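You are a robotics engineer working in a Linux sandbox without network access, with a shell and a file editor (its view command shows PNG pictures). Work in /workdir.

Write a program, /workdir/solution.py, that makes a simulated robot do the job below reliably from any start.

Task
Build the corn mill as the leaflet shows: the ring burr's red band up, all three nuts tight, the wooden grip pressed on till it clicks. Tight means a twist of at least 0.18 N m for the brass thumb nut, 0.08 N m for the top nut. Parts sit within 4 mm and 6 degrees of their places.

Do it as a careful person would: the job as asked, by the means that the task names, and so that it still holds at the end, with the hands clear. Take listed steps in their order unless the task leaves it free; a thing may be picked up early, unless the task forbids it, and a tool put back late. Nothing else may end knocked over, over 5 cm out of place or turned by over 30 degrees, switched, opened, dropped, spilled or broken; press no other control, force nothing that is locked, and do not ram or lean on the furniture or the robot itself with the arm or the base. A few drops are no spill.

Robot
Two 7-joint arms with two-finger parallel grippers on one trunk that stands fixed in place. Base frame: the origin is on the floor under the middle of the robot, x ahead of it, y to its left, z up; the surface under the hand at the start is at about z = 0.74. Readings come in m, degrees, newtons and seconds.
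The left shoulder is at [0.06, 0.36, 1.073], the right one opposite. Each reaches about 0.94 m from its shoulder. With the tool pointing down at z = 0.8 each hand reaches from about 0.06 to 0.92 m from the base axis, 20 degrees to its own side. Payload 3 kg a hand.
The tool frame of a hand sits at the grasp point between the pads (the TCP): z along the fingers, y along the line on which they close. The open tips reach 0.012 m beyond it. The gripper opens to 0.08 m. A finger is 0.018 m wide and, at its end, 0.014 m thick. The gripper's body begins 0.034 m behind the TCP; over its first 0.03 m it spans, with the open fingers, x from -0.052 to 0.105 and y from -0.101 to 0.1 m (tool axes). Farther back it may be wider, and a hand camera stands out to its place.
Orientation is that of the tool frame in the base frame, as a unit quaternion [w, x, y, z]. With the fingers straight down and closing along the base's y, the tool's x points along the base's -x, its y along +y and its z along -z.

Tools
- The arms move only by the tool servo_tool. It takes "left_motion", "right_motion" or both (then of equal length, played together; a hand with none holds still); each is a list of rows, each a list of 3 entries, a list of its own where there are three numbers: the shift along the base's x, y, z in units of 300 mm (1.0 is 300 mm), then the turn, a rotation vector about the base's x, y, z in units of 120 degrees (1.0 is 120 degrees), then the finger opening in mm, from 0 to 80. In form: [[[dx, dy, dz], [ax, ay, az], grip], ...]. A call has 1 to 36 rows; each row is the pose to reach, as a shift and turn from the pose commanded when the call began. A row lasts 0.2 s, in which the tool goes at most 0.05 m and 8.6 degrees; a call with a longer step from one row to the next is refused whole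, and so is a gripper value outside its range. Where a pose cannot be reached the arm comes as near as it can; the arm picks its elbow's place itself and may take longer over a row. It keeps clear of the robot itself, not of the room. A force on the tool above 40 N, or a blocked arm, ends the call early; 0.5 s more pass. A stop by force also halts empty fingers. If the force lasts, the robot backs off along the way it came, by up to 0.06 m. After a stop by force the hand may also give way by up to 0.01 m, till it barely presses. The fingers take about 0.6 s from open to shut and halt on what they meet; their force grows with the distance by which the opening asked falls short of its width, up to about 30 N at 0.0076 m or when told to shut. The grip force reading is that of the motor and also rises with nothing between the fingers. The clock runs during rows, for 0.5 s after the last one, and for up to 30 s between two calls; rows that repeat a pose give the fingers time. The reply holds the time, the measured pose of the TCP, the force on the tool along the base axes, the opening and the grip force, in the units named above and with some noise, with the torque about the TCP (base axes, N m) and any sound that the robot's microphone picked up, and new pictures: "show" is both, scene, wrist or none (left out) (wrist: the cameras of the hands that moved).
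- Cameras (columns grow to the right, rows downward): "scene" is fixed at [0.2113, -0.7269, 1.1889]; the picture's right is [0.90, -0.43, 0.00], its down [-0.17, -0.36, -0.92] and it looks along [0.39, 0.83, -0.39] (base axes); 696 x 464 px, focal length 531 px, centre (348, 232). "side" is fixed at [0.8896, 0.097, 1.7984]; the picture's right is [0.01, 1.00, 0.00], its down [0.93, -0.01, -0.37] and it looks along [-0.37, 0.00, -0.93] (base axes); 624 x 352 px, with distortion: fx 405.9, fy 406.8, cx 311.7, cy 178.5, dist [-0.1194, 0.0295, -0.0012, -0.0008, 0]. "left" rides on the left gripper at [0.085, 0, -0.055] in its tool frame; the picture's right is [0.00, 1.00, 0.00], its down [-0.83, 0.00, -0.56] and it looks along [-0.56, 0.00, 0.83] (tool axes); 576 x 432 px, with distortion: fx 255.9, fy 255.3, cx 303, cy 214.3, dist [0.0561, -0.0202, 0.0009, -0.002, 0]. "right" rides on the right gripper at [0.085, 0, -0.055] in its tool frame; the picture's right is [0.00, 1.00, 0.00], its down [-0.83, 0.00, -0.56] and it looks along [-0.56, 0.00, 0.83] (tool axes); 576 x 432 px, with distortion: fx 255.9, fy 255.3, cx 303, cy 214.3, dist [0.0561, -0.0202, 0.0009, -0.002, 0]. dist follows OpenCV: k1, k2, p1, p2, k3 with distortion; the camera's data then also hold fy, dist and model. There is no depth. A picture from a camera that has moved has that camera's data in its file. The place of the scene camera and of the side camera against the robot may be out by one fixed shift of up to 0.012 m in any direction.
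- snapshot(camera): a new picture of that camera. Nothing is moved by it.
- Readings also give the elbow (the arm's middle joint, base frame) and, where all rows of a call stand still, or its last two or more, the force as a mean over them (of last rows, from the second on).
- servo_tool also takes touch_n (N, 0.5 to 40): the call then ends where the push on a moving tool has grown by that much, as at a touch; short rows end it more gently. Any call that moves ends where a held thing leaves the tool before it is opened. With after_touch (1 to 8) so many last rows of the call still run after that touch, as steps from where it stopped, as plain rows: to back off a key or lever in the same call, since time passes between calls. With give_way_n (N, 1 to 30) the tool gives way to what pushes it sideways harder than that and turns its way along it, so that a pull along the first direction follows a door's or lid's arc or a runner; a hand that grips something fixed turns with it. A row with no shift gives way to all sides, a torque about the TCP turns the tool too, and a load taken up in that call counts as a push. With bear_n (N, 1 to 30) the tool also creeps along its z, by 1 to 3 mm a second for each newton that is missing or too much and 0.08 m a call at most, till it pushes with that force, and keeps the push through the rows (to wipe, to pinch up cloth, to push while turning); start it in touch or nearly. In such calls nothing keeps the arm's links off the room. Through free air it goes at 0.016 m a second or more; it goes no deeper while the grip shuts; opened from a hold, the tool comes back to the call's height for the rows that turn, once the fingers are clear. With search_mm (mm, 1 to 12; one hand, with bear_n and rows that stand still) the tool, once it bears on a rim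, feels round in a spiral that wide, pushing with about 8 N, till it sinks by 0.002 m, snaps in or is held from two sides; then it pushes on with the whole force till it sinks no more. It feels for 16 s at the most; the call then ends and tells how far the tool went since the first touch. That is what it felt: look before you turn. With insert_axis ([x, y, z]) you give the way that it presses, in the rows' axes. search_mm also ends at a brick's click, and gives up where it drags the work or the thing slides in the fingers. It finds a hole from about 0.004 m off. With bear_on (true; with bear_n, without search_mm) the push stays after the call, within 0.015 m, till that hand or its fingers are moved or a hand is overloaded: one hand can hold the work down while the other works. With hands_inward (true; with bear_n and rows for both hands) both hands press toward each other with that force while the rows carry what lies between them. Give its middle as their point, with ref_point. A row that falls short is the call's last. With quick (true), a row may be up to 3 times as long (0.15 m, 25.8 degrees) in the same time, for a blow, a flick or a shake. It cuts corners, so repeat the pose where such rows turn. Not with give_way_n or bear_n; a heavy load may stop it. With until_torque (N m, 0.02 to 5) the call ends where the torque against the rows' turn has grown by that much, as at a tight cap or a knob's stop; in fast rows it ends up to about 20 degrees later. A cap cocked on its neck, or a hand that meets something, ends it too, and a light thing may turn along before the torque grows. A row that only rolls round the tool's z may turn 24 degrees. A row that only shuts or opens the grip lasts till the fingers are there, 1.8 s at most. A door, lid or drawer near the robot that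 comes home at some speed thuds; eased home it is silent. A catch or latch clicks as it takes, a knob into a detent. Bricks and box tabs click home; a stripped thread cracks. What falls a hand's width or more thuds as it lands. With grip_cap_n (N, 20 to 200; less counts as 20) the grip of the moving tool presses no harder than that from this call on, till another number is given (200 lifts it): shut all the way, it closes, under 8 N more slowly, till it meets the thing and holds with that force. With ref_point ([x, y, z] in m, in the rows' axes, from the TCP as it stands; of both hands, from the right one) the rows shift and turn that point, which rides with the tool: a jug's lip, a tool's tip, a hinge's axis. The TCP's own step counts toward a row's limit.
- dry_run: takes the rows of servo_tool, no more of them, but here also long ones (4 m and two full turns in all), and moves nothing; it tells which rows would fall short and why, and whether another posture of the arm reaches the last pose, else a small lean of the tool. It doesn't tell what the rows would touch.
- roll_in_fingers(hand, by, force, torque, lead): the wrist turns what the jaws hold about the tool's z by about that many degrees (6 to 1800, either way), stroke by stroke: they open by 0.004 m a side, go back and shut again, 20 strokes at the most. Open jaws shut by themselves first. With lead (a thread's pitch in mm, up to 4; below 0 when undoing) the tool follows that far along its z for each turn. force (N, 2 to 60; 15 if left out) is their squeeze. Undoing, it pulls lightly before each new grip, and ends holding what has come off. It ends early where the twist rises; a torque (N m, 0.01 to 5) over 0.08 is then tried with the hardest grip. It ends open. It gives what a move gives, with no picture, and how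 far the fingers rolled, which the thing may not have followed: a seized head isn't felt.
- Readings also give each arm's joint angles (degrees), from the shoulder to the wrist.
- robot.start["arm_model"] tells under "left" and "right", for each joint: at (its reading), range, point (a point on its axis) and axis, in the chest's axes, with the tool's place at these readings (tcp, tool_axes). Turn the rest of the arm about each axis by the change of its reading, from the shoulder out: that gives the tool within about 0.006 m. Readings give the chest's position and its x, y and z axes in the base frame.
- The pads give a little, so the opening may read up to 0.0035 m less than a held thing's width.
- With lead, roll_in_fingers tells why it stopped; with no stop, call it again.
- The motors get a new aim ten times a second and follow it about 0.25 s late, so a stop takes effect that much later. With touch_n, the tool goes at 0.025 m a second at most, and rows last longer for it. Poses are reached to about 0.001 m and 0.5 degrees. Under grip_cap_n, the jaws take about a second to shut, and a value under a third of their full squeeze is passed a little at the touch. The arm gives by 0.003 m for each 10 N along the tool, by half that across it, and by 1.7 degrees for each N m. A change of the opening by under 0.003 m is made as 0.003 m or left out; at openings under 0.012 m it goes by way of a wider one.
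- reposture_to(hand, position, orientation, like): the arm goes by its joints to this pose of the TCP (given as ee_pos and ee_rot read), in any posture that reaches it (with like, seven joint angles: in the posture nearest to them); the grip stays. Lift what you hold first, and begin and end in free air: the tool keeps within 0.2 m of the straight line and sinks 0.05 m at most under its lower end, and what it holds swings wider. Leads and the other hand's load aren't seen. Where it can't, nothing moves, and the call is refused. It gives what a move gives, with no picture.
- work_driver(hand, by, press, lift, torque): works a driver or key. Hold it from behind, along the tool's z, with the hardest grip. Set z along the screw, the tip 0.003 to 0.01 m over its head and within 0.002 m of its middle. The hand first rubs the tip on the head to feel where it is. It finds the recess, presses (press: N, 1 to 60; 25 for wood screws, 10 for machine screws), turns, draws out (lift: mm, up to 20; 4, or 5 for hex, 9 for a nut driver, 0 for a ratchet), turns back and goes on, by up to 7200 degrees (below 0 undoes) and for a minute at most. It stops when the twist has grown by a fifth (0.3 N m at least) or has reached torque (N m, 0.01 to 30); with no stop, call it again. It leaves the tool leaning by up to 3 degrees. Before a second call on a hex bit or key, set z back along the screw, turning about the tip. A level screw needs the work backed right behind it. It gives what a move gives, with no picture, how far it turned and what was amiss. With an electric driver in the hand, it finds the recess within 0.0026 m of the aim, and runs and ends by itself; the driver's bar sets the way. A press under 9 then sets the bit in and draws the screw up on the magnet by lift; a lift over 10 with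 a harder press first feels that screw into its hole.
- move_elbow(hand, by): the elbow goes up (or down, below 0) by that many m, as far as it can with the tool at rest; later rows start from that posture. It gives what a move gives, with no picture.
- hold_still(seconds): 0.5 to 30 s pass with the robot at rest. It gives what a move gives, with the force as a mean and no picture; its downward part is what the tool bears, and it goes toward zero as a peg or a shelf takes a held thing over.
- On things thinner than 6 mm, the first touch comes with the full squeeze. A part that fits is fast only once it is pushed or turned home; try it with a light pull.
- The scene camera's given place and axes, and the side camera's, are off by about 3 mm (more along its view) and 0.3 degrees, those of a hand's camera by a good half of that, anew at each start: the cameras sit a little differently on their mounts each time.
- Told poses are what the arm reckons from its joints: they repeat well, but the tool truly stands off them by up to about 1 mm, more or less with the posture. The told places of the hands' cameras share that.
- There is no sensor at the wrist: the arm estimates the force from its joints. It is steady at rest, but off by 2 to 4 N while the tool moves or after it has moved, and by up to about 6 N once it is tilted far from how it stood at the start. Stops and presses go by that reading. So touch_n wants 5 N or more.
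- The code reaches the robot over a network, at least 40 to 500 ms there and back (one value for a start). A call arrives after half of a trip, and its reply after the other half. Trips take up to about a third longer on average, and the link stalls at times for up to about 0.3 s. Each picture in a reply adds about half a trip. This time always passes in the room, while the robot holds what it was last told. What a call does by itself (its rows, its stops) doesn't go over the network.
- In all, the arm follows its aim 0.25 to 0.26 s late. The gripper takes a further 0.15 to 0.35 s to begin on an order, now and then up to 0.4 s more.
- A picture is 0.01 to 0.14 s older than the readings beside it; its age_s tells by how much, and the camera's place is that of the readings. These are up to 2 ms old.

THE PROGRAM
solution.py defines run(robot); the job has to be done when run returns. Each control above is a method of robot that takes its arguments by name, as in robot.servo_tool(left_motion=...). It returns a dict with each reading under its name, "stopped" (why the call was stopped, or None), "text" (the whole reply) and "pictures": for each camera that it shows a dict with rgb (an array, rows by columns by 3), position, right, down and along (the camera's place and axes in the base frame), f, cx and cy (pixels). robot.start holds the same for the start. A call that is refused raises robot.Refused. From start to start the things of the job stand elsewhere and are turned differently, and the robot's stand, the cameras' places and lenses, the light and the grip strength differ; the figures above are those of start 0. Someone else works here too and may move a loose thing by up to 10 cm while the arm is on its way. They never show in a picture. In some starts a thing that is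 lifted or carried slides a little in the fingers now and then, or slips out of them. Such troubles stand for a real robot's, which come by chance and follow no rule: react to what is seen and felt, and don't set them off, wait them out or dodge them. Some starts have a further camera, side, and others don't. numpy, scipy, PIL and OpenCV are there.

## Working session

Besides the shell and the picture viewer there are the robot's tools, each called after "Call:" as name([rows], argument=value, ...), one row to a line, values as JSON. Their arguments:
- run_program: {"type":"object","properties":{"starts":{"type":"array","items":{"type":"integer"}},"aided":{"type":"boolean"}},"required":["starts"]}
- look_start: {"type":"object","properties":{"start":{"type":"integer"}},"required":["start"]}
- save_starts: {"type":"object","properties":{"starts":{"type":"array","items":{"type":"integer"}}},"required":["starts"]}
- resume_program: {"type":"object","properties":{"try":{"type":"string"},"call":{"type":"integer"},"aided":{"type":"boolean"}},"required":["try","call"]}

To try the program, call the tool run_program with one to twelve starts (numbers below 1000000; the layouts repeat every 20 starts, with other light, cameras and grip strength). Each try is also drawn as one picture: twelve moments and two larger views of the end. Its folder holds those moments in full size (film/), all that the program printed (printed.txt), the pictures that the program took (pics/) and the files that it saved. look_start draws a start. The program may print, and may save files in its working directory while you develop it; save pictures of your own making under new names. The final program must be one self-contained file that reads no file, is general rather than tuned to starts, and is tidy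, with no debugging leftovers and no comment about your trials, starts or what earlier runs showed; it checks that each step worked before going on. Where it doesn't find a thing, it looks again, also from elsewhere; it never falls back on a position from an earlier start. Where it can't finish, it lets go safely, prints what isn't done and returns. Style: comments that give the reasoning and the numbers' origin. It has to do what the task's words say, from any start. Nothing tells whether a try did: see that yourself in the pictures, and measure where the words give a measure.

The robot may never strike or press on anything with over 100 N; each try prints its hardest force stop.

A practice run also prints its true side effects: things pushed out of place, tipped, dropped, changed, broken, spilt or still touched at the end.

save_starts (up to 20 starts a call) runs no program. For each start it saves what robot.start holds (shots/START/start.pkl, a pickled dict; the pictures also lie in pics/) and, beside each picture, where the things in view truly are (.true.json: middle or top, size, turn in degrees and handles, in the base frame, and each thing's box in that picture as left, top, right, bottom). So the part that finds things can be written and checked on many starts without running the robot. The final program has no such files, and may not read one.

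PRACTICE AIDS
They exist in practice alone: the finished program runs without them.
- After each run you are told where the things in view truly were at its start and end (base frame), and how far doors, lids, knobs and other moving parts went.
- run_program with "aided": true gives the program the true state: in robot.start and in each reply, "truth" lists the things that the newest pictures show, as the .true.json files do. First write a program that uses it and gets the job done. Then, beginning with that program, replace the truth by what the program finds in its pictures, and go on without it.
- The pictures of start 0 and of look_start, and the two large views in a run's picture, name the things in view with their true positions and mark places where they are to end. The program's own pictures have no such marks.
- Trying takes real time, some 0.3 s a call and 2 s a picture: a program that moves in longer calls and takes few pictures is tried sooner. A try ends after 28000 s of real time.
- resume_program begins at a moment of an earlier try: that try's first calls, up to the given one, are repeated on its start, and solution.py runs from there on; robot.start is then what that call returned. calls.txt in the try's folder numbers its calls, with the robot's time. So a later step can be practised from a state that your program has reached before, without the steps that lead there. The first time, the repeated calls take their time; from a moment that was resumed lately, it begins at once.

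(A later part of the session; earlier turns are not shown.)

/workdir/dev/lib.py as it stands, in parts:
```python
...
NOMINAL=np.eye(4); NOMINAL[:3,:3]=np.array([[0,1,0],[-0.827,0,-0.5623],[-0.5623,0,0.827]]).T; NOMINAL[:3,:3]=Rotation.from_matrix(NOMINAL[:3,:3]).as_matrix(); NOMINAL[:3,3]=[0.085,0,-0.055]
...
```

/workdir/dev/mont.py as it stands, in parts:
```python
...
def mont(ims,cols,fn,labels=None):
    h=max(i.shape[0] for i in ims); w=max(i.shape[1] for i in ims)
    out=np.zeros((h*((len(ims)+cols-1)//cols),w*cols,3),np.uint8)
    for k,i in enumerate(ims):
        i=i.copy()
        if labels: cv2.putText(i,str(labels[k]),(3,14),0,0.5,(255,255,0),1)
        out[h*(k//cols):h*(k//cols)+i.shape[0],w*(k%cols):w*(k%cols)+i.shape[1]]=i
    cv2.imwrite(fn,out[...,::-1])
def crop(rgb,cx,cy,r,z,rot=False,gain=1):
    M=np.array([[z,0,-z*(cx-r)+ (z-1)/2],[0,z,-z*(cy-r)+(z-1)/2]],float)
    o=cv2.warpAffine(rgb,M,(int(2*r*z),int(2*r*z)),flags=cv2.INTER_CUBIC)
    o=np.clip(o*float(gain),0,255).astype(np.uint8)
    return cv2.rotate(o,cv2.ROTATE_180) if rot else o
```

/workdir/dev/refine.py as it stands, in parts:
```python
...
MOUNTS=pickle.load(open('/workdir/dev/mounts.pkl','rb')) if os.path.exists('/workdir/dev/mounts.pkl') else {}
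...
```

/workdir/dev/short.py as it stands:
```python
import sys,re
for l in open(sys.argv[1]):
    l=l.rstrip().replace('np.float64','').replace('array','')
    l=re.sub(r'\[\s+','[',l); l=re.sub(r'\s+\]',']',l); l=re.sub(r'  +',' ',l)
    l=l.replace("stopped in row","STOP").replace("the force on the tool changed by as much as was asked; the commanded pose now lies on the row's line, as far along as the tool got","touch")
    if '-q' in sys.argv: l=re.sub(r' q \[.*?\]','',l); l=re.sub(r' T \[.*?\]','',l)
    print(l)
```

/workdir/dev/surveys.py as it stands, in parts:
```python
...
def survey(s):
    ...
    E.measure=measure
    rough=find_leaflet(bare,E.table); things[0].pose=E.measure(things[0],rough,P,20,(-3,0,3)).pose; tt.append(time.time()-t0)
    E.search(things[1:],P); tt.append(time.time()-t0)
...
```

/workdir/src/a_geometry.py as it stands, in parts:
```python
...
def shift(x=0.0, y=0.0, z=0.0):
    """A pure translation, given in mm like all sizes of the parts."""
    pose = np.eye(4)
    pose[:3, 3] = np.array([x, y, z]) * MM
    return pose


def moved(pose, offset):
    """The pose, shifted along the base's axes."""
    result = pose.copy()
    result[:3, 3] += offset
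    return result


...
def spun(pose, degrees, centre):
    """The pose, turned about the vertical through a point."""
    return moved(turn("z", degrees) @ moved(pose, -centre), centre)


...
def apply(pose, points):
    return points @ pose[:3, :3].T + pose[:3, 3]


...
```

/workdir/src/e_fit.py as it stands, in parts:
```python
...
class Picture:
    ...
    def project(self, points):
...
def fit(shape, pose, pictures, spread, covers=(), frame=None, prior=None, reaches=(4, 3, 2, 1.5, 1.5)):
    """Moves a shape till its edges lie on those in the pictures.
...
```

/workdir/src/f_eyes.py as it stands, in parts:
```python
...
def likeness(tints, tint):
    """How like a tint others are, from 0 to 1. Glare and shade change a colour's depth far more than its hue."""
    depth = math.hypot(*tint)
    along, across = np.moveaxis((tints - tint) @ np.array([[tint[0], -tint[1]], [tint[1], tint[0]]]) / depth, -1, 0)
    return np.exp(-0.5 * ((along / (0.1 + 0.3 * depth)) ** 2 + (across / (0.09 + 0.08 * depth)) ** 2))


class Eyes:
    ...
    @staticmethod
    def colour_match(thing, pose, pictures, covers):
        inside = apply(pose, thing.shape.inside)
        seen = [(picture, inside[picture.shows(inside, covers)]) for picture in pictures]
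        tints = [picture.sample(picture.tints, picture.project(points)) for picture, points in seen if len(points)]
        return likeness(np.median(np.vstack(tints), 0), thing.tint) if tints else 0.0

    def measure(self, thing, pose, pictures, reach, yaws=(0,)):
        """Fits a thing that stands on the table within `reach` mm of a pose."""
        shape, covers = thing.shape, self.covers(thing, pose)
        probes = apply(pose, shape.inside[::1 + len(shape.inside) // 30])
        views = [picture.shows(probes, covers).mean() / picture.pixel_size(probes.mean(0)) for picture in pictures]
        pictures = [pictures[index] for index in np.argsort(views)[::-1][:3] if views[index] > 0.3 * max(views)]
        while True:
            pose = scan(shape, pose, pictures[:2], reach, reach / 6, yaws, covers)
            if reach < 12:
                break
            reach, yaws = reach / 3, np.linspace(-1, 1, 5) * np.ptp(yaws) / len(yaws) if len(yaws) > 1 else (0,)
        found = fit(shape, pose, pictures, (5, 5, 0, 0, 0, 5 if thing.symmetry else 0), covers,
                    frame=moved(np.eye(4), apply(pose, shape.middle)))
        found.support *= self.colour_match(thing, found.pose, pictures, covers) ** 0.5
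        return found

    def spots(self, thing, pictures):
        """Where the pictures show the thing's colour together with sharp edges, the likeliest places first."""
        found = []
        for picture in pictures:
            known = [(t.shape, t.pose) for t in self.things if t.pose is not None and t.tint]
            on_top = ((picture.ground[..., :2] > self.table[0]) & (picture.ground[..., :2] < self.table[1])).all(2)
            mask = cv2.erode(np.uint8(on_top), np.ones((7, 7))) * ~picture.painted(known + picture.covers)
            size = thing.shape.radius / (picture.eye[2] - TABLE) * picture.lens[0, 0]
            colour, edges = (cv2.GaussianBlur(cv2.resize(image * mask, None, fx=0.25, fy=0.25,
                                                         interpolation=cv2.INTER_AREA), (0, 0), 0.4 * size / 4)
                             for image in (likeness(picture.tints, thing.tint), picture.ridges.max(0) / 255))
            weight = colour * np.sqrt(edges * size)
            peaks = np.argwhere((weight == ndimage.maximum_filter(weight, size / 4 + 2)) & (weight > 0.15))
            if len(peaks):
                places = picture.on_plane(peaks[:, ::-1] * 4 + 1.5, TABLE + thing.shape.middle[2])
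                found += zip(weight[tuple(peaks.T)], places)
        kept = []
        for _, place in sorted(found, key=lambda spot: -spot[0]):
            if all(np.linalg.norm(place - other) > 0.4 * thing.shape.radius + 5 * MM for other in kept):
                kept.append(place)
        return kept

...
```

```bash
cd /workdir && export OMP_NUM_THREADS=1 OPENBLAS_NUM_THREADS=1 && python - <<'E'
import sys; sys.path.insert(0,'dev')
from refine import *
MOUNTS[111,'left']=NOMINAL@shift(-1.76,0.09,-3.56); MOUNTS[178,'left']=NOMINAL@shift(0.76,-1.09,-2.75)
pickle.dump(MOUNTS,open('dev/mounts.pkl','wb'))
E
(python dev/surveys.py 200 201 202 203 204 205 206 207 101 103 111 124 135 > /tmp/o1 2>&1 & python dev/surveys.py 208 209 210 212 213 214 216 147 157 169 178 199 > /tmp/o2 2>&1; wait); cat /tmp/o1 /tmp/o2
```

```text
200 [ 0.35  1.04 -0.49  0.74] [ 3.  2. 12.] r7 lea 50(4) bod 66(0) dra 62(1) blo 75(1) hop 64(1) bri 57(1) **cra 0/65(78) bra 82(1) bra 77(1) gri 69(1) rin 56/6(1) con 47/34(0) spa 65(1) top 65(2)
201 [ 0.2   0.9  -0.55  0.69] [ 3.  2. 15.] r4 **lea 0/50(26) bod 59(1) dra 57(1) blo 70(1) hop 56(2) bri 52/25(2) cra 68(3) bra 62(1) bra 83(1) gri 61(1) rin 69(1) con 60/24(1) spa 59(1) top 65/21(1)
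202 [ 0.2   0.9  -0.65  0.59] [ 3.  2. 12.] r8 **lea 0/36(27) bod 65(1) dra 68(1) blo 71(2) hop 75(0) bri 66(2) cra 64(3) bra 82(1) bra 49/30(2) gri 67(1) rin 72(0) con 78(1) spa 73(1) **top 0/24(-)
203 [ 0.3   0.99 -0.7   0.54] [ 2.  1. 11.] r3 lea 56(4) bod 70(0) dra 65(0) blo 77(1) hop 76(1) bri 72(1) cra 74(1) bra 58(1) bra 79(1) gri 75(0) rin 72(1) con 67/11(1) spa 78(1) top 69(0)
204 [ 0.2   0.9  -0.5   0.74] [ 3.  2. 13.] r6 **lea 0/43(28) bod 63(0) dra 59(2) blo 69(1) hop 67(2) bri 77(2) cra 58(2) bra 72(1) bra 67(1) gri 67(2) rin 66/16(2) con 70(1) spa 75(1) top 76/20(1)
205 [ 0.2   0.9  -0.49  0.74] [ 3.  2. 13.] r6 lea 41(2) bod 69(1) dra 72(1) blo 76(0) hop 62(1) bri 70(1) cra 72(1) bra 70(1) bra 70(0) gri 71(0) rin 72(1) con 81(0) spa 77(1) top 77(0)
206 [ 0.2   0.9  -0.7   0.54] [ 2.  2. 20.] r7 **lea 0/36(26) bod 60(1) dra 56(1) blo 67(1) hop 58(0) bri 40/27(1) cra 50/48(2) bra 58(1) bra 69(1) gri 71(1) rin 66(1) con 56/37(1) spa 67(1) top 75/7(0)
207 [ 0.3   0.99 -0.55  0.69] [ 3.  2. 16.] r5 lea 48(7) bod 66(0) dra 62(0) blo 77(1) hop 64(1) bri 73(0) cra 54/7(2) bra 86(0) bra 83(1) gri 73(0) rin 68(1) con 70/23(1) spa 78(0) top 71(0)
101 [ 0.2   0.9  -0.55  0.69] [ 0.  1. 11.] r4 **lea 0/41(25) bod 69(0) dra 61(1) blo 68(1) hop 66(1) bri 68(1) cra 60(2) bra 64(1) bra 65(2) gri 68(1) rin 68(1) con 64/26(1) spa 64(1) top 76/27(1)
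103 [ 0.3   0.99 -0.7   0.54] [ 0.  1. 12.] r7 **lea 0/31(22) bod 61(1) dra 60/49(2) blo 70(1) hop 72(1) bri 81(1) cra 76(2) bra 66(0) bra 70(1) gri 76(1) rin 68(1) con 57/24(1) spa 79(0) top 66(1)
111 [ 0.2   0.9  -0.7   0.54] [ 0.  2. 27.] r5 **lea 0/37(26) bod 59(1) dra 49/16(3) blo 58/37(1) hop 56/12(1) bri 70(2) cra 48/26(1) bra 86(1) bra 53/18(3) gri 77/31(2) **rin 0/15(-) con 51/30(2) spa 72/2(1) **top 0/25(-)
124 [ 0.2   0.9  -0.49  0.73] [ 0.  2. 33.] r6 lea 37(2) bod 47/3(2) dra 62/16(3) blo 54/17(4) **hop 0/11(-) bri 70(2) cra 54/53(2) bra 50/6(4) bra 50/6(2) gri 56/24(1) rin 67/13(4) con 72(4) spa 75(2) top 49/13(2)
135 [ 0.3   0.99 -0.55  0.69] [ 1.  2. 13.] r5 **lea 0/31(28) bod 65(0) dra 63(0) blo 69(1) hop 59(0) bri 70(1) cra 67(2) bra 60(1) bra 72(1) gri 64(1) rin 63/16(1) con 55/19(0) spa 69(1) top 66/16(0)
208 [ 0.2   0.9  -0.65  0.59] [ 3.  1. 11.] r3 lea 25(4) bod 64(1) dra 60(1) blo 67(0) hop 63(0) bri 59(1) cra 70(3) bra 63(1) bra 86(1) gri 65(0) rin 69(0) con 74(1) spa 66(1) top 73(0)
209 [ 0.2   0.9  -0.6   0.64] [ 4.  2. 10.] r3 lea 41(3) bod 59(1) dra 59(2) blo 74(0) hop 52/4(1) bri 59(1) cra 71(1) bra 70(1) bra 76(2) gri 76(1) rin 63(1) con 72(1) spa 65(1) top 79(1)
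210 [ 0.2   0.89 -0.6   0.64] [ 3.  1. 11.] r5 **lea 0/36(25) bod 59(2) dra 71(3) blo 57(3) hop 63(2) bri 79(0) cra 53/47(1) bra 70(1) bra 53/29(1) gri 72(1) rin 69(3) con 64/29(3) spa 83(1) top 80/15(1)
212 [ 0.3   0.99 -0.65  0.59] [ 2.  2. 11.] r5 lea 43(2) bod 68(0) dra 59(1) blo 76(1) hop 65(2) bri 75(1) cra 69(0) bra 79(1) bra 79(0) gri 65(1) rin 68(1) con 60(1) spa 70(2) top 80(1)
213 [ 0.35  1.04 -0.65  0.59] [ 3.  1. 13.] r5 lea 69(4) bod 64(1) dra 56(1) blo 76(2) hop 65(1) bri 70(2) cra 56(2) bra 68(0) bra 66(1) gri 68(1) rin 62(1) con 60/32(1) spa 65(1) top 60(1)
214 [ 0.2   0.9  -0.6   0.64] [ 3.  2. 14.] r6 lea 44(0) bod 64(1) dra 66(0) blo 73(0) hop 56(1) bri 65(2) cra 60(3) bra 68(0) bra 35/28(2) gri 69(2) rin 67(1) con 46/29(2) spa 67(1) top 62/20(1)
216 [ 0.2   0.9  -0.6   0.64] [ 2.  2. 12.] r2 lea 40(4) bod 61(2) dra 65(1) blo 67(1) hop 61(1) bri 47/10(1) cra 67(3) bra 61(2) bra 39/18(2) gri 69(2) rin 66/9(2) con 76/29(0) spa 56/26(4) top 66(2)
147 [ 0.3   0.99 -0.55  0.69] [ 0.  2. 10.] r4 lea 57(3) bod 66(1) dra 62(1) blo 72(1) hop 63/18(2) bri 59(1) cra 56(2) bra 81(0) bra 84(1) gri 70(1) rin 65(2) con 69(1) spa 73(1) top 70(1)
157 [ 0.2   0.9  -0.6   0.64] [ 0.  2. 15.] r6 **lea 0/39(28) bod 59(1) dra 55(0) blo 58(1) hop 62(2) bri 64/35(2) cra 64(0) bra 65(1) bra 65(1) gri 63(2) rin 71(1) con 67(2) spa 63(0) top 57(1)
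169 [ 0.2   0.9  -0.6   0.64] [ 0.  2. 16.] r7 **lea 0/41(25) bod 63(2) dra 62(1) blo 69(1) hop 65(1) bri 60(1) cra 67(3) bra 63(1) bra 74(0) gri 67(2) rin 64(1) con 64(0) spa 62(3) top 69(1)
178 [ 0.2   0.9  -0.55  0.69] [ 0.  2. 15.] r3 **lea 0/39(28) bod 59(1) dra 59(1) blo 65(3) hop 56(1) bri 74(1) cra 65(2) bra 62(1) bra 58(1) gri 52/16(1) rin 59(1) con 68(1) spa 63(1) top 55(1)
199 [ 0.25  0.94 -0.5   0.73] [ 1.  2. 12.] r5 lea 58(2) bod 61(1) dra 65(1) blo 59(1) hop 64(2) bri 62(1) cra 63(2) bra 57(1) bra 76(1) gri 72(2) rin 71(1) con 63(2) spa 77(2) top 58(4)
```

```bash
cd /workdir && export OMP_NUM_THREADS=1 OPENBLAS_NUM_THREADS=1 && cat > /tmp/s6.py <<'E'
import sys,time; sys.path.insert(0,'dev')
from surveys import *
ims=[]
for s,name,k in ((202,'top nut',0),(214,'brass thumb nut',0),(216,'brass thumb nut',1),(206,'bridge',0),(200,'cone burr',0)):
    E,P,truth=survey(s); T=[t for n,t in truth if n==name][k]
    for p in P:
        c=p.project(apply(T,SHAPES[name].middle)); r=50 if name=='bridge' else 25
        ims.append(crop(p.rgb.astype(np.uint8),c[0],c[1],r,100/r))
mont(ims,8,'v/a.png')
E
python /tmp/s6.py
```

```text
(no output)
```

View /workdir/v/a.png

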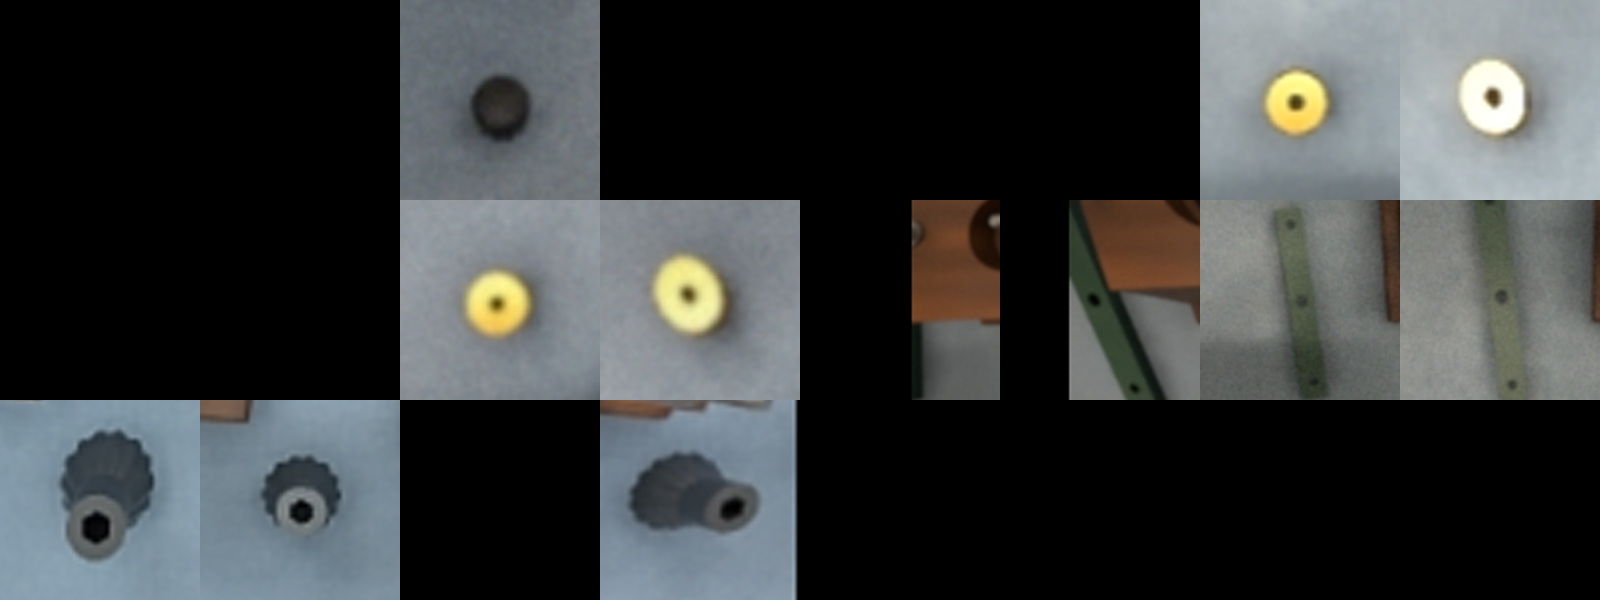

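```bash
cd /workdir && export OMP_NUM_THREADS=1 OPENBLAS_NUM_THREADS=1 && python - <<'E'
s=open('src/f_eyes.py').read()
s=s.replace("(along / (0.1 + 0.3 * depth)) ** 2 + (across / (0.09 + 0.08 * depth)) ** 2","(deeper / (0.13 + 0.3 * depth)) ** 2 + (aside / (0.1 + 0.08 * depth)) ** 2")
s=s.replace("along, across = np.moveaxis","deeper, aside = np.moveaxis")
s=s.replace('''        return likeness(np.median(np.vstack(tints), 0), thing.tint) if tints else 0.0''','''        return np.percentile(likeness(np.vstack(tints), thing.tint), 70) if tints else 0.0''')
s=s.replace('''    def colour_match(thing, pose, pictures, covers):
''','''    def colour_match(thing, pose, pictures, covers):
        """How well the best third of a thing has its colour; glare may wash out the rest."""
''')
old=s[s.index("        found = fit(shape, pose, pictures, (5, 5"):s.index("    def spots")]
new='''        # The crank's two ends look much alike, so a thing with a front is also tried the other way round.
        middle = apply(pose, shape.middle)
        fits = [fit(shape, spun(pose, yaw, middle), pictures, (5, 5, 0, 0, 0, 5 if thing.symmetry else 0), covers,
                    frame=moved(np.eye(4), middle)) for yaw in ((0, 180) if thing.symmetry == 360 else (0,))]
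        found = max(fits, key=lambda found: found.support)
        found.support *= math.sqrt(0.1 + 0.9 * self.colour_match(thing, found.pose, pictures, covers))
        return found

'''
s=s.replace(old,new)
s=s.replace("weight = colour * np.sqrt(edges * size)","weight = (colour + 0.1) * np.sqrt(edges * size)")
open('src/f_eyes.py','w').write(s)
s=open('dev/surveys.py').read()
s=s.replace("rough,P,20,(-3,0,3)","rough,P,9,(-1.5,0,1.5)")
open('dev/surveys.py','w').write(s)
E
(python dev/surveys.py 200 201 202 203 204 205 206 207 101 103 111 124 135 > /tmp/o1 2>&1 & python dev/surveys.py 208 209 210 212 213 214 216 147 157 169 178 199 > /tmp/o2 2>&1; wait); cat /tmp/o1 /tmp/o2 | cut -c1-4,32-
```

```text
200  3.  2. 11.] r7 lea 51(4) bod 69(0) dra 66(1) blo 76(1) hop 66(1) bri 65(1) cra 73(1) bra 84(1) bra 78(1) gri 70(1) rin 65/9(1) con 62/39(0) spa 70(1) top 70(2)
201  4.  2. 15.] r4 lea 45(2) bod 59(1) dra 58(1) blo 70(1) hop 53/6(2) bri 60(2) cra 67(3) bra 62(1) bra 83(1) gri 62(1) rin 70(1) con 62/24(1) spa 59(1) top 65(1)
202  2.  2. 11.] r8 lea 24(1) bod 65(1) dra 68(1) blo 71(2) hop 72(0) bri 69(2) cra 65(3) bra 83(2) bra 81(1) gri 67(1) rin 75(0) con 80(1) spa 74(1) top 78(2)
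203  3.  1. 12.] r3 lea 56(4) bod 69(0) dra 65(0) blo 77(1) hop 75(1) bri 73(1) cra 75(1) bra 86(1) bra 78(1) gri 75(0) rin 72(1) con 68(1) spa 77(1) top 69(0)
204  3.  2. 10.] r6 lea 36(3) bod 63(0) dra 59(2) blo 69(1) hop 64(2) bri 76(2) cra 62(2) bra 67(1) bra 70(1) gri 67(2) rin 68/16(2) con 75(1) spa 75(1) top 75(1)
205  2.  2. 10.] r6 lea 41(2) bod 69(1) dra 71(1) blo 76(0) hop 60(1) bri 71(1) cra 73(1) bra 70(1) bra 70(0) gri 71(0) rin 72(1) con 82(0) spa 77(1) top 78(0)
206  2.  2. 15.] r7 lea 31(4) bod 55(1) dra 55(1) blo 68(1) hop 57(0) bri 46/31(1) cra 56(2) bra 70(1) bra 69(1) gri 71(1) rin 67(1) con 56/37(1) spa 68(1) top 75/7(0)
207 2. 1. 9.] r5 lea 50(4) bod 66(0) dra 63(0) blo 78(1) hop 64(1) bri 74(0) cra 64(2) bra 86(0) bra 84(1) gri 74(0) rin 71(1) con 72(1) spa 79(0) top 73(0)
101  0.  2. 12.] r4 lea 33(2) bod 69(0) dra 62(1) blo 68(1) hop 63(1) bri 71(1) cra 60(2) bra 65(1) bra 64(2) gri 69(1) rin 69(1) con 65/26(1) spa 66(1) top 77(1)
103  0.  2. 12.] r7 lea 42(3) bod 60(1) dra 60/50(2) blo 71(1) hop 70(1) bri 83(1) cra 75(2) bra 66(0) bra 70(1) gri 76(1) rin 68(1) con 56/24(1) spa 79(0) top 66(1)
111  0.  2. 26.] r5 lea 29(3) bod 61(1) dra 50/12(3) blo 60/37(1) hop 56/14(1) bri 73(2) cra 48/25(1) bra 87(1) bra 53/27(3) gri 77/31(2) rin 52/14(2) con 55/29(2) spa 72(1) top 75/29(1)
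124  0.  1. 29.] r6 lea 33(5) bod 47/38(2) dra 62/18(3) blo 54/18(4) hop 31/12(2) bri 69(2) cra 60(2) bra 50/8(4) bra 50/8(2) gri 55/24(1) rin 66/14(4) con 72(4) spa 77(2) top 49/18(2)
135  0.  2. 11.] r5 lea 47(3) bod 67(0) dra 64(0) blo 70(1) hop 58(0) bri 70(1) cra 68(2) bra 66(1) bra 73(1) gri 64(1) rin 66(1) con 63(0) spa 71(1) top 70(0)
208  2.  2. 10.] r3 lea 28(6) bod 64(1) dra 61(1) blo 66(0) hop 59(0) bri 62(1) cra 70(3) bra 63(1) bra 87(1) gri 65(0) rin 69(0) con 74(1) spa 67(1) top 73(0)
209  3.  2. 16.] r3 lea 41(3) bod 59(1) dra 59(2) blo 74(0) hop 50/8(0) bri 62(1) cra 70(1) bra 78(2) bra 74(1) gri 76(1) rin 64(1) con 74(1) spa 66(1) top 79(1)
210  3.  2. 11.] r5 lea 29(7) bod 59(2) dra 71(3) blo 57(3) hop 61(2) bri 84(0) cra 57(1) bra 70(1) bra 53/35(1) gri 72(1) rin 70(3) con 68(3) spa 83(1) top 80(1)
212  2.  1. 11.] r5 lea 44(3) bod 68(0) dra 56(1) blo 76(1) hop 65(2) bri 78(1) cra 69(0) bra 79(1) bra 80(0) gri 65(1) rin 68(1) con 59(1) spa 70(2) top 81(1)
213  2.  1. 12.] r5 lea 69(4) bod 64(1) dra 58(1) blo 76(2) hop 65(1) bri 73(2) cra 70(2) bra 85(0) bra 84(1) gri 69(1) rin 62(1) con 65/33(1) spa 65(1) top 62(1)
214  2.  2. 10.] r6 lea 44(0) bod 64(1) dra 65(0) blo 73(0) hop 54/7(1) bri 64(2) cra 62(3) bra 68(0) bra 60(2) gri 69(2) rin 68(1) con 50/29(2) spa 67(1) top 62/24(1)
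216  2.  1. 14.] r2 lea 40(4) bod 61(2) dra 68(1) blo 68(1) hop 61(1) bri 52/14(1) cra 67(3) bra 70(2) bra 49/24(2) gri 70(2) rin 68/9(2) con 79/30(0) spa 57/29(4) top 68(2)
147  0.  2. 12.] r4 lea 52(5) bod 66(1) dra 62(1) blo 72(1) hop 59/21(2) bri 59(1) cra 60(2) bra 81(0) bra 85(1) gri 69(1) rin 65(2) con 67(1) spa 73(1) top 70(1)
157  0.  2. 16.] r6 **lea 0/25(9) bod 59(1) dra 55/15(0) blo 58/39(1) hop 60/16(2) bri 67/37(2) cra 66(0) bra 65(1) bra 65(1) **gri 0/23(-) rin 70(1) con 66(2) spa 63(0) top 58(1)
169  0.  2. 12.] r7 lea 37(2) bod 63(2) dra 61(1) blo 70(1) hop 62(1) bri 64(1) cra 67(3) bra 67(1) bra 76(0) gri 67(2) rin 65(1) con 66(0) spa 62(3) top 70(1)
178  1.  1. 14.] r3 lea 29(2) bod 60(1) dra 60(1) blo 66(3) hop 53/7(1) bri 77(1) cra 65(2) bra 64(1) bra 61(1) gri 53/23(1) rin 60(1) con 68(1) spa 64(1) top 58(1)
199  0.  2. 11.] r5 lea 58(2) bod 61(1) dra 65(1) blo 59(1) hop 63(2) bri 64(1) cra 65(2) bra 56(1) bra 76(1) gri 61(2) rin 71(1) con 63(2) spa 77(2) top 58(4)
```

```bash
cd /workdir && for s in 101 103 111 124 135 147 157 169 178 199; do python dev/short.py runs/009_start$s/notes.txt -q | grep -B3 -A5 "search_mm" | cut -c1-330 | head -10; done | head -64; grep -h "bear_n" runs/01[123]*/notes.txt | python dev/short.py /dev/stdin -q | cut -c1-260 | head -8
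```

```text
#120 servo left {'touch_n': 6} t 169.9 (1.8) p [0.481 0.0061 0.8506] F [0.4 2.6 0.3] w 53.5 39.1 ["STOP 5 (left hand): touch"]
 short by 7.6
 LOOK 38 stuck ring burr [0.482, 0.007, 0.837] in body [-0.4 1.5 83.] yaw 179 tilt 1 [0.823, 0.852]
#122 servo left {'bear_n': 9, 'search_mm': 4, 'insert_axis': [0, 0, -1]} t 173.0 (3.7) p [0.4797 0.0064 0.8389] F [0.1 3.2 1.4] w 53.5 39.5 ['the left tool went since the first touch: [-0.001, 0.0001, -0.0114]', 'STOP 3 (left hand): it sank and bears again, or is held from two sides; the commanded pose is now the measured one']
 after search short by -4.1
 short by -4.1
 LOOK 39 placed ring burr [0.48, 0.007, 0.826] in body [-0.4 -0.5 71.] yaw 179 tilt 1 [0.811, 0.84]
#124 servo left t 174.3 (1.3) p [0.4798 0.0065 0.8388] F [0.4 3.2 3.6] w 61.7 0.1
#125 servo left t 176.4 (1.2) p [0.4799 0.0064 0.9548] F [2.7 1.2 1.3] w 61.7 0.1
#96 servo left {'touch_n': 6} t 140.1 (1.9) p [0.4938 0.0919 0.9248] F [1.6 0.1 1.7] w 19.1 29.7 ["STOP 3 (left hand): touch"]
 short by 72.1
 LOOK 30 stuck cone burr [0.494, 0.095, 0.908] in body [0.4 1.5 152.] yaw 119 tilt 3 [0.892, 0.924]
#98 servo left {'bear_n': 9, 'search_mm': 4, 'insert_axis': [0, 0, -1]} t 150.1 (14.8) p [0.4925 0.0912 0.8443] F [1.9 1.5 0.4] w 19.1 29.8 ['the left tool went since the first touch: [-0.0014, 0.0003, -0.0802]']
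 after search short by -8.4
 short by -8.4
 LOOK 31 placed cone burr [0.493, 0.095, 0.827] in body [-0.6 1.5 72.] yaw 119 tilt 3 [0.812, 0.843]
#100 servo left t 152.0 (1.4) p [0.4925 0.0912 0.8444] F [1.8 1.6 1.5] w 30.1 0.0
#101 servo left t 154.3 (1.4) p [0.4921 0.0915 0.9552] F [-0.4 0.9 -0.6] w 30.1 0.1
#109 servo left {'touch_n': 6} t 191.2 (2.2) p [0.4693 0.0272 0.9232] F [-2.5 -2.1 3.5] w 19.2 33.7 ['stops so far: 1, the hardest at 40 N', "STOP 3 (left hand): touch"]
 short by 71.5
 LOOK 31 stuck cone burr [0.47, 0.025, 0.908] in body [-1.2 -0.5 153.] yaw 180 tilt 0 [0.893, 0.923]
#111 servo left {'bear_n': 9, 'search_mm': 4, 'insert_axis': [0, 0, -1]} t 211.4 (29.6) p [0.47 0.0245 0.8431] F [-3.3 -1.4 0.4] w 19.2 33.9 ['the left tool went since the first touch: [0.0005, -0.002, -0.0801]', 'stops so far: 1, the hardest at 40 N']
 after search short by -8.6
 short by -8.6
 LOOK 32 placed cone burr [0.471, 0.023, 0.828] in body [-2.3 1.4 73.] yaw 180 tilt 1 [0.813, 0.843]
#113 servo left t 213.7 (2.3) p [0.47 0.0245 0.8431] F [-3.2 -1.4 1.5] w 30.1 0.0 ['stops so far: 1, the hardest at 40 N']
#114 servo left t 216.2 (2.2) p [0.4699 0.0245 0.955] F [-3.1 -0.1 0.3] w 30.1 0.1 ['stops so far: 1, the hardest at 40 N']
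#74 servo right {'touch_n': 6} t 116.9 (2.4) p [0.5291 0.1168 0.9181] F [-0.4 0.8 -0.1] w 7.5 29.1 ['stops so far: 1, the hardest at 43 N', "STOP 5 (right hand): touch"]
 short by 14.6
 LOOK 22 stuck spindle [0.53, 0.117, 0.876] in body [1.2 0.6 64.] yaw -120 tilt 0 [0.804, 0.947]
#76 servo right {'bear_n': 9, 'search_mm': 4, 'insert_axis': [0, 0, -1]} t 135.8 (25.1) p [0.5288 0.1161 0.9038] F [-2.4 2.2 8.1] w 7.5 29.5 ['the right tool went since the first touch: [0.0003, -0.0005, 0.0]', 'stops so far: 1, the hardest at 43 N']
 after search short by 0.3
 short by 0.3
 LOOK 23 placed spindle [0.529, 0.117, 0.862] in body [0.2 0.5 50.] yaw -118 tilt 2 [0.79, 0.933]
#78 servo right t 138.1 (2.1) p [0.5287 0.116 0.9038] F [0.2 0.8 1.] w 15.5 0.1 ['stops so far: 1, the hardest at 43 N']
#79 servo right t 139.7 (1.4) p [0.5283 0.1147 0.9506] F [0.2 0.4 -0.5] w 15.5 0.1 ['stops so far: 1, the hardest at 43 N']
--
#26 servo right {'bear_n': 8} t 785.5 (13.6) p [0.5535 0.0932 0.9122] F [-0.9 -3.3 9.4] w 33.8 0.1
#30 servo right {'bear_n': 8} t 796.0 (15.3) p [0.5547 0.0885 0.9106] F [1.7 -9.9 4.7] w 32.0 0.0
#34 servo right {'bear_n': 8} t 808.4 (10.4) p [0.5559 0.0962 0.8956] F [9.7 3.7 13.5] w 34.1 0.1
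#38 servo right {'bear_n': 8} t 819.6 (14.2) p [0.5525 0.0909 0.8672] F [-0.1 -0.8 -2.6] w 34.1 0.0
#42 servo right {'bear_n': 8} t 830.7 (5.5) p [0.552 0.0923 0.8606] F [-1.1 -1. -2.1] w 34.1 0.1
#46 servo right {'bear_n': 8} t 841.5 (4.8) p [0.5515 0.0942 0.8605] F [-0.6 0.4 -2.1] w 34.1 0.0
#50 servo right {'bear_n': 8} t 852.4 (4.6) p [0.551 0.0936 0.8586] F [-0.2 -0.8 -1.3] w 34.1 0.1
#54 servo right {'bear_n': 8} t 863.5 (5.3) p [0.5521 0.0924 0.8581] F [-0.5 -0.6 -2.8] w 34.1 0.0
```

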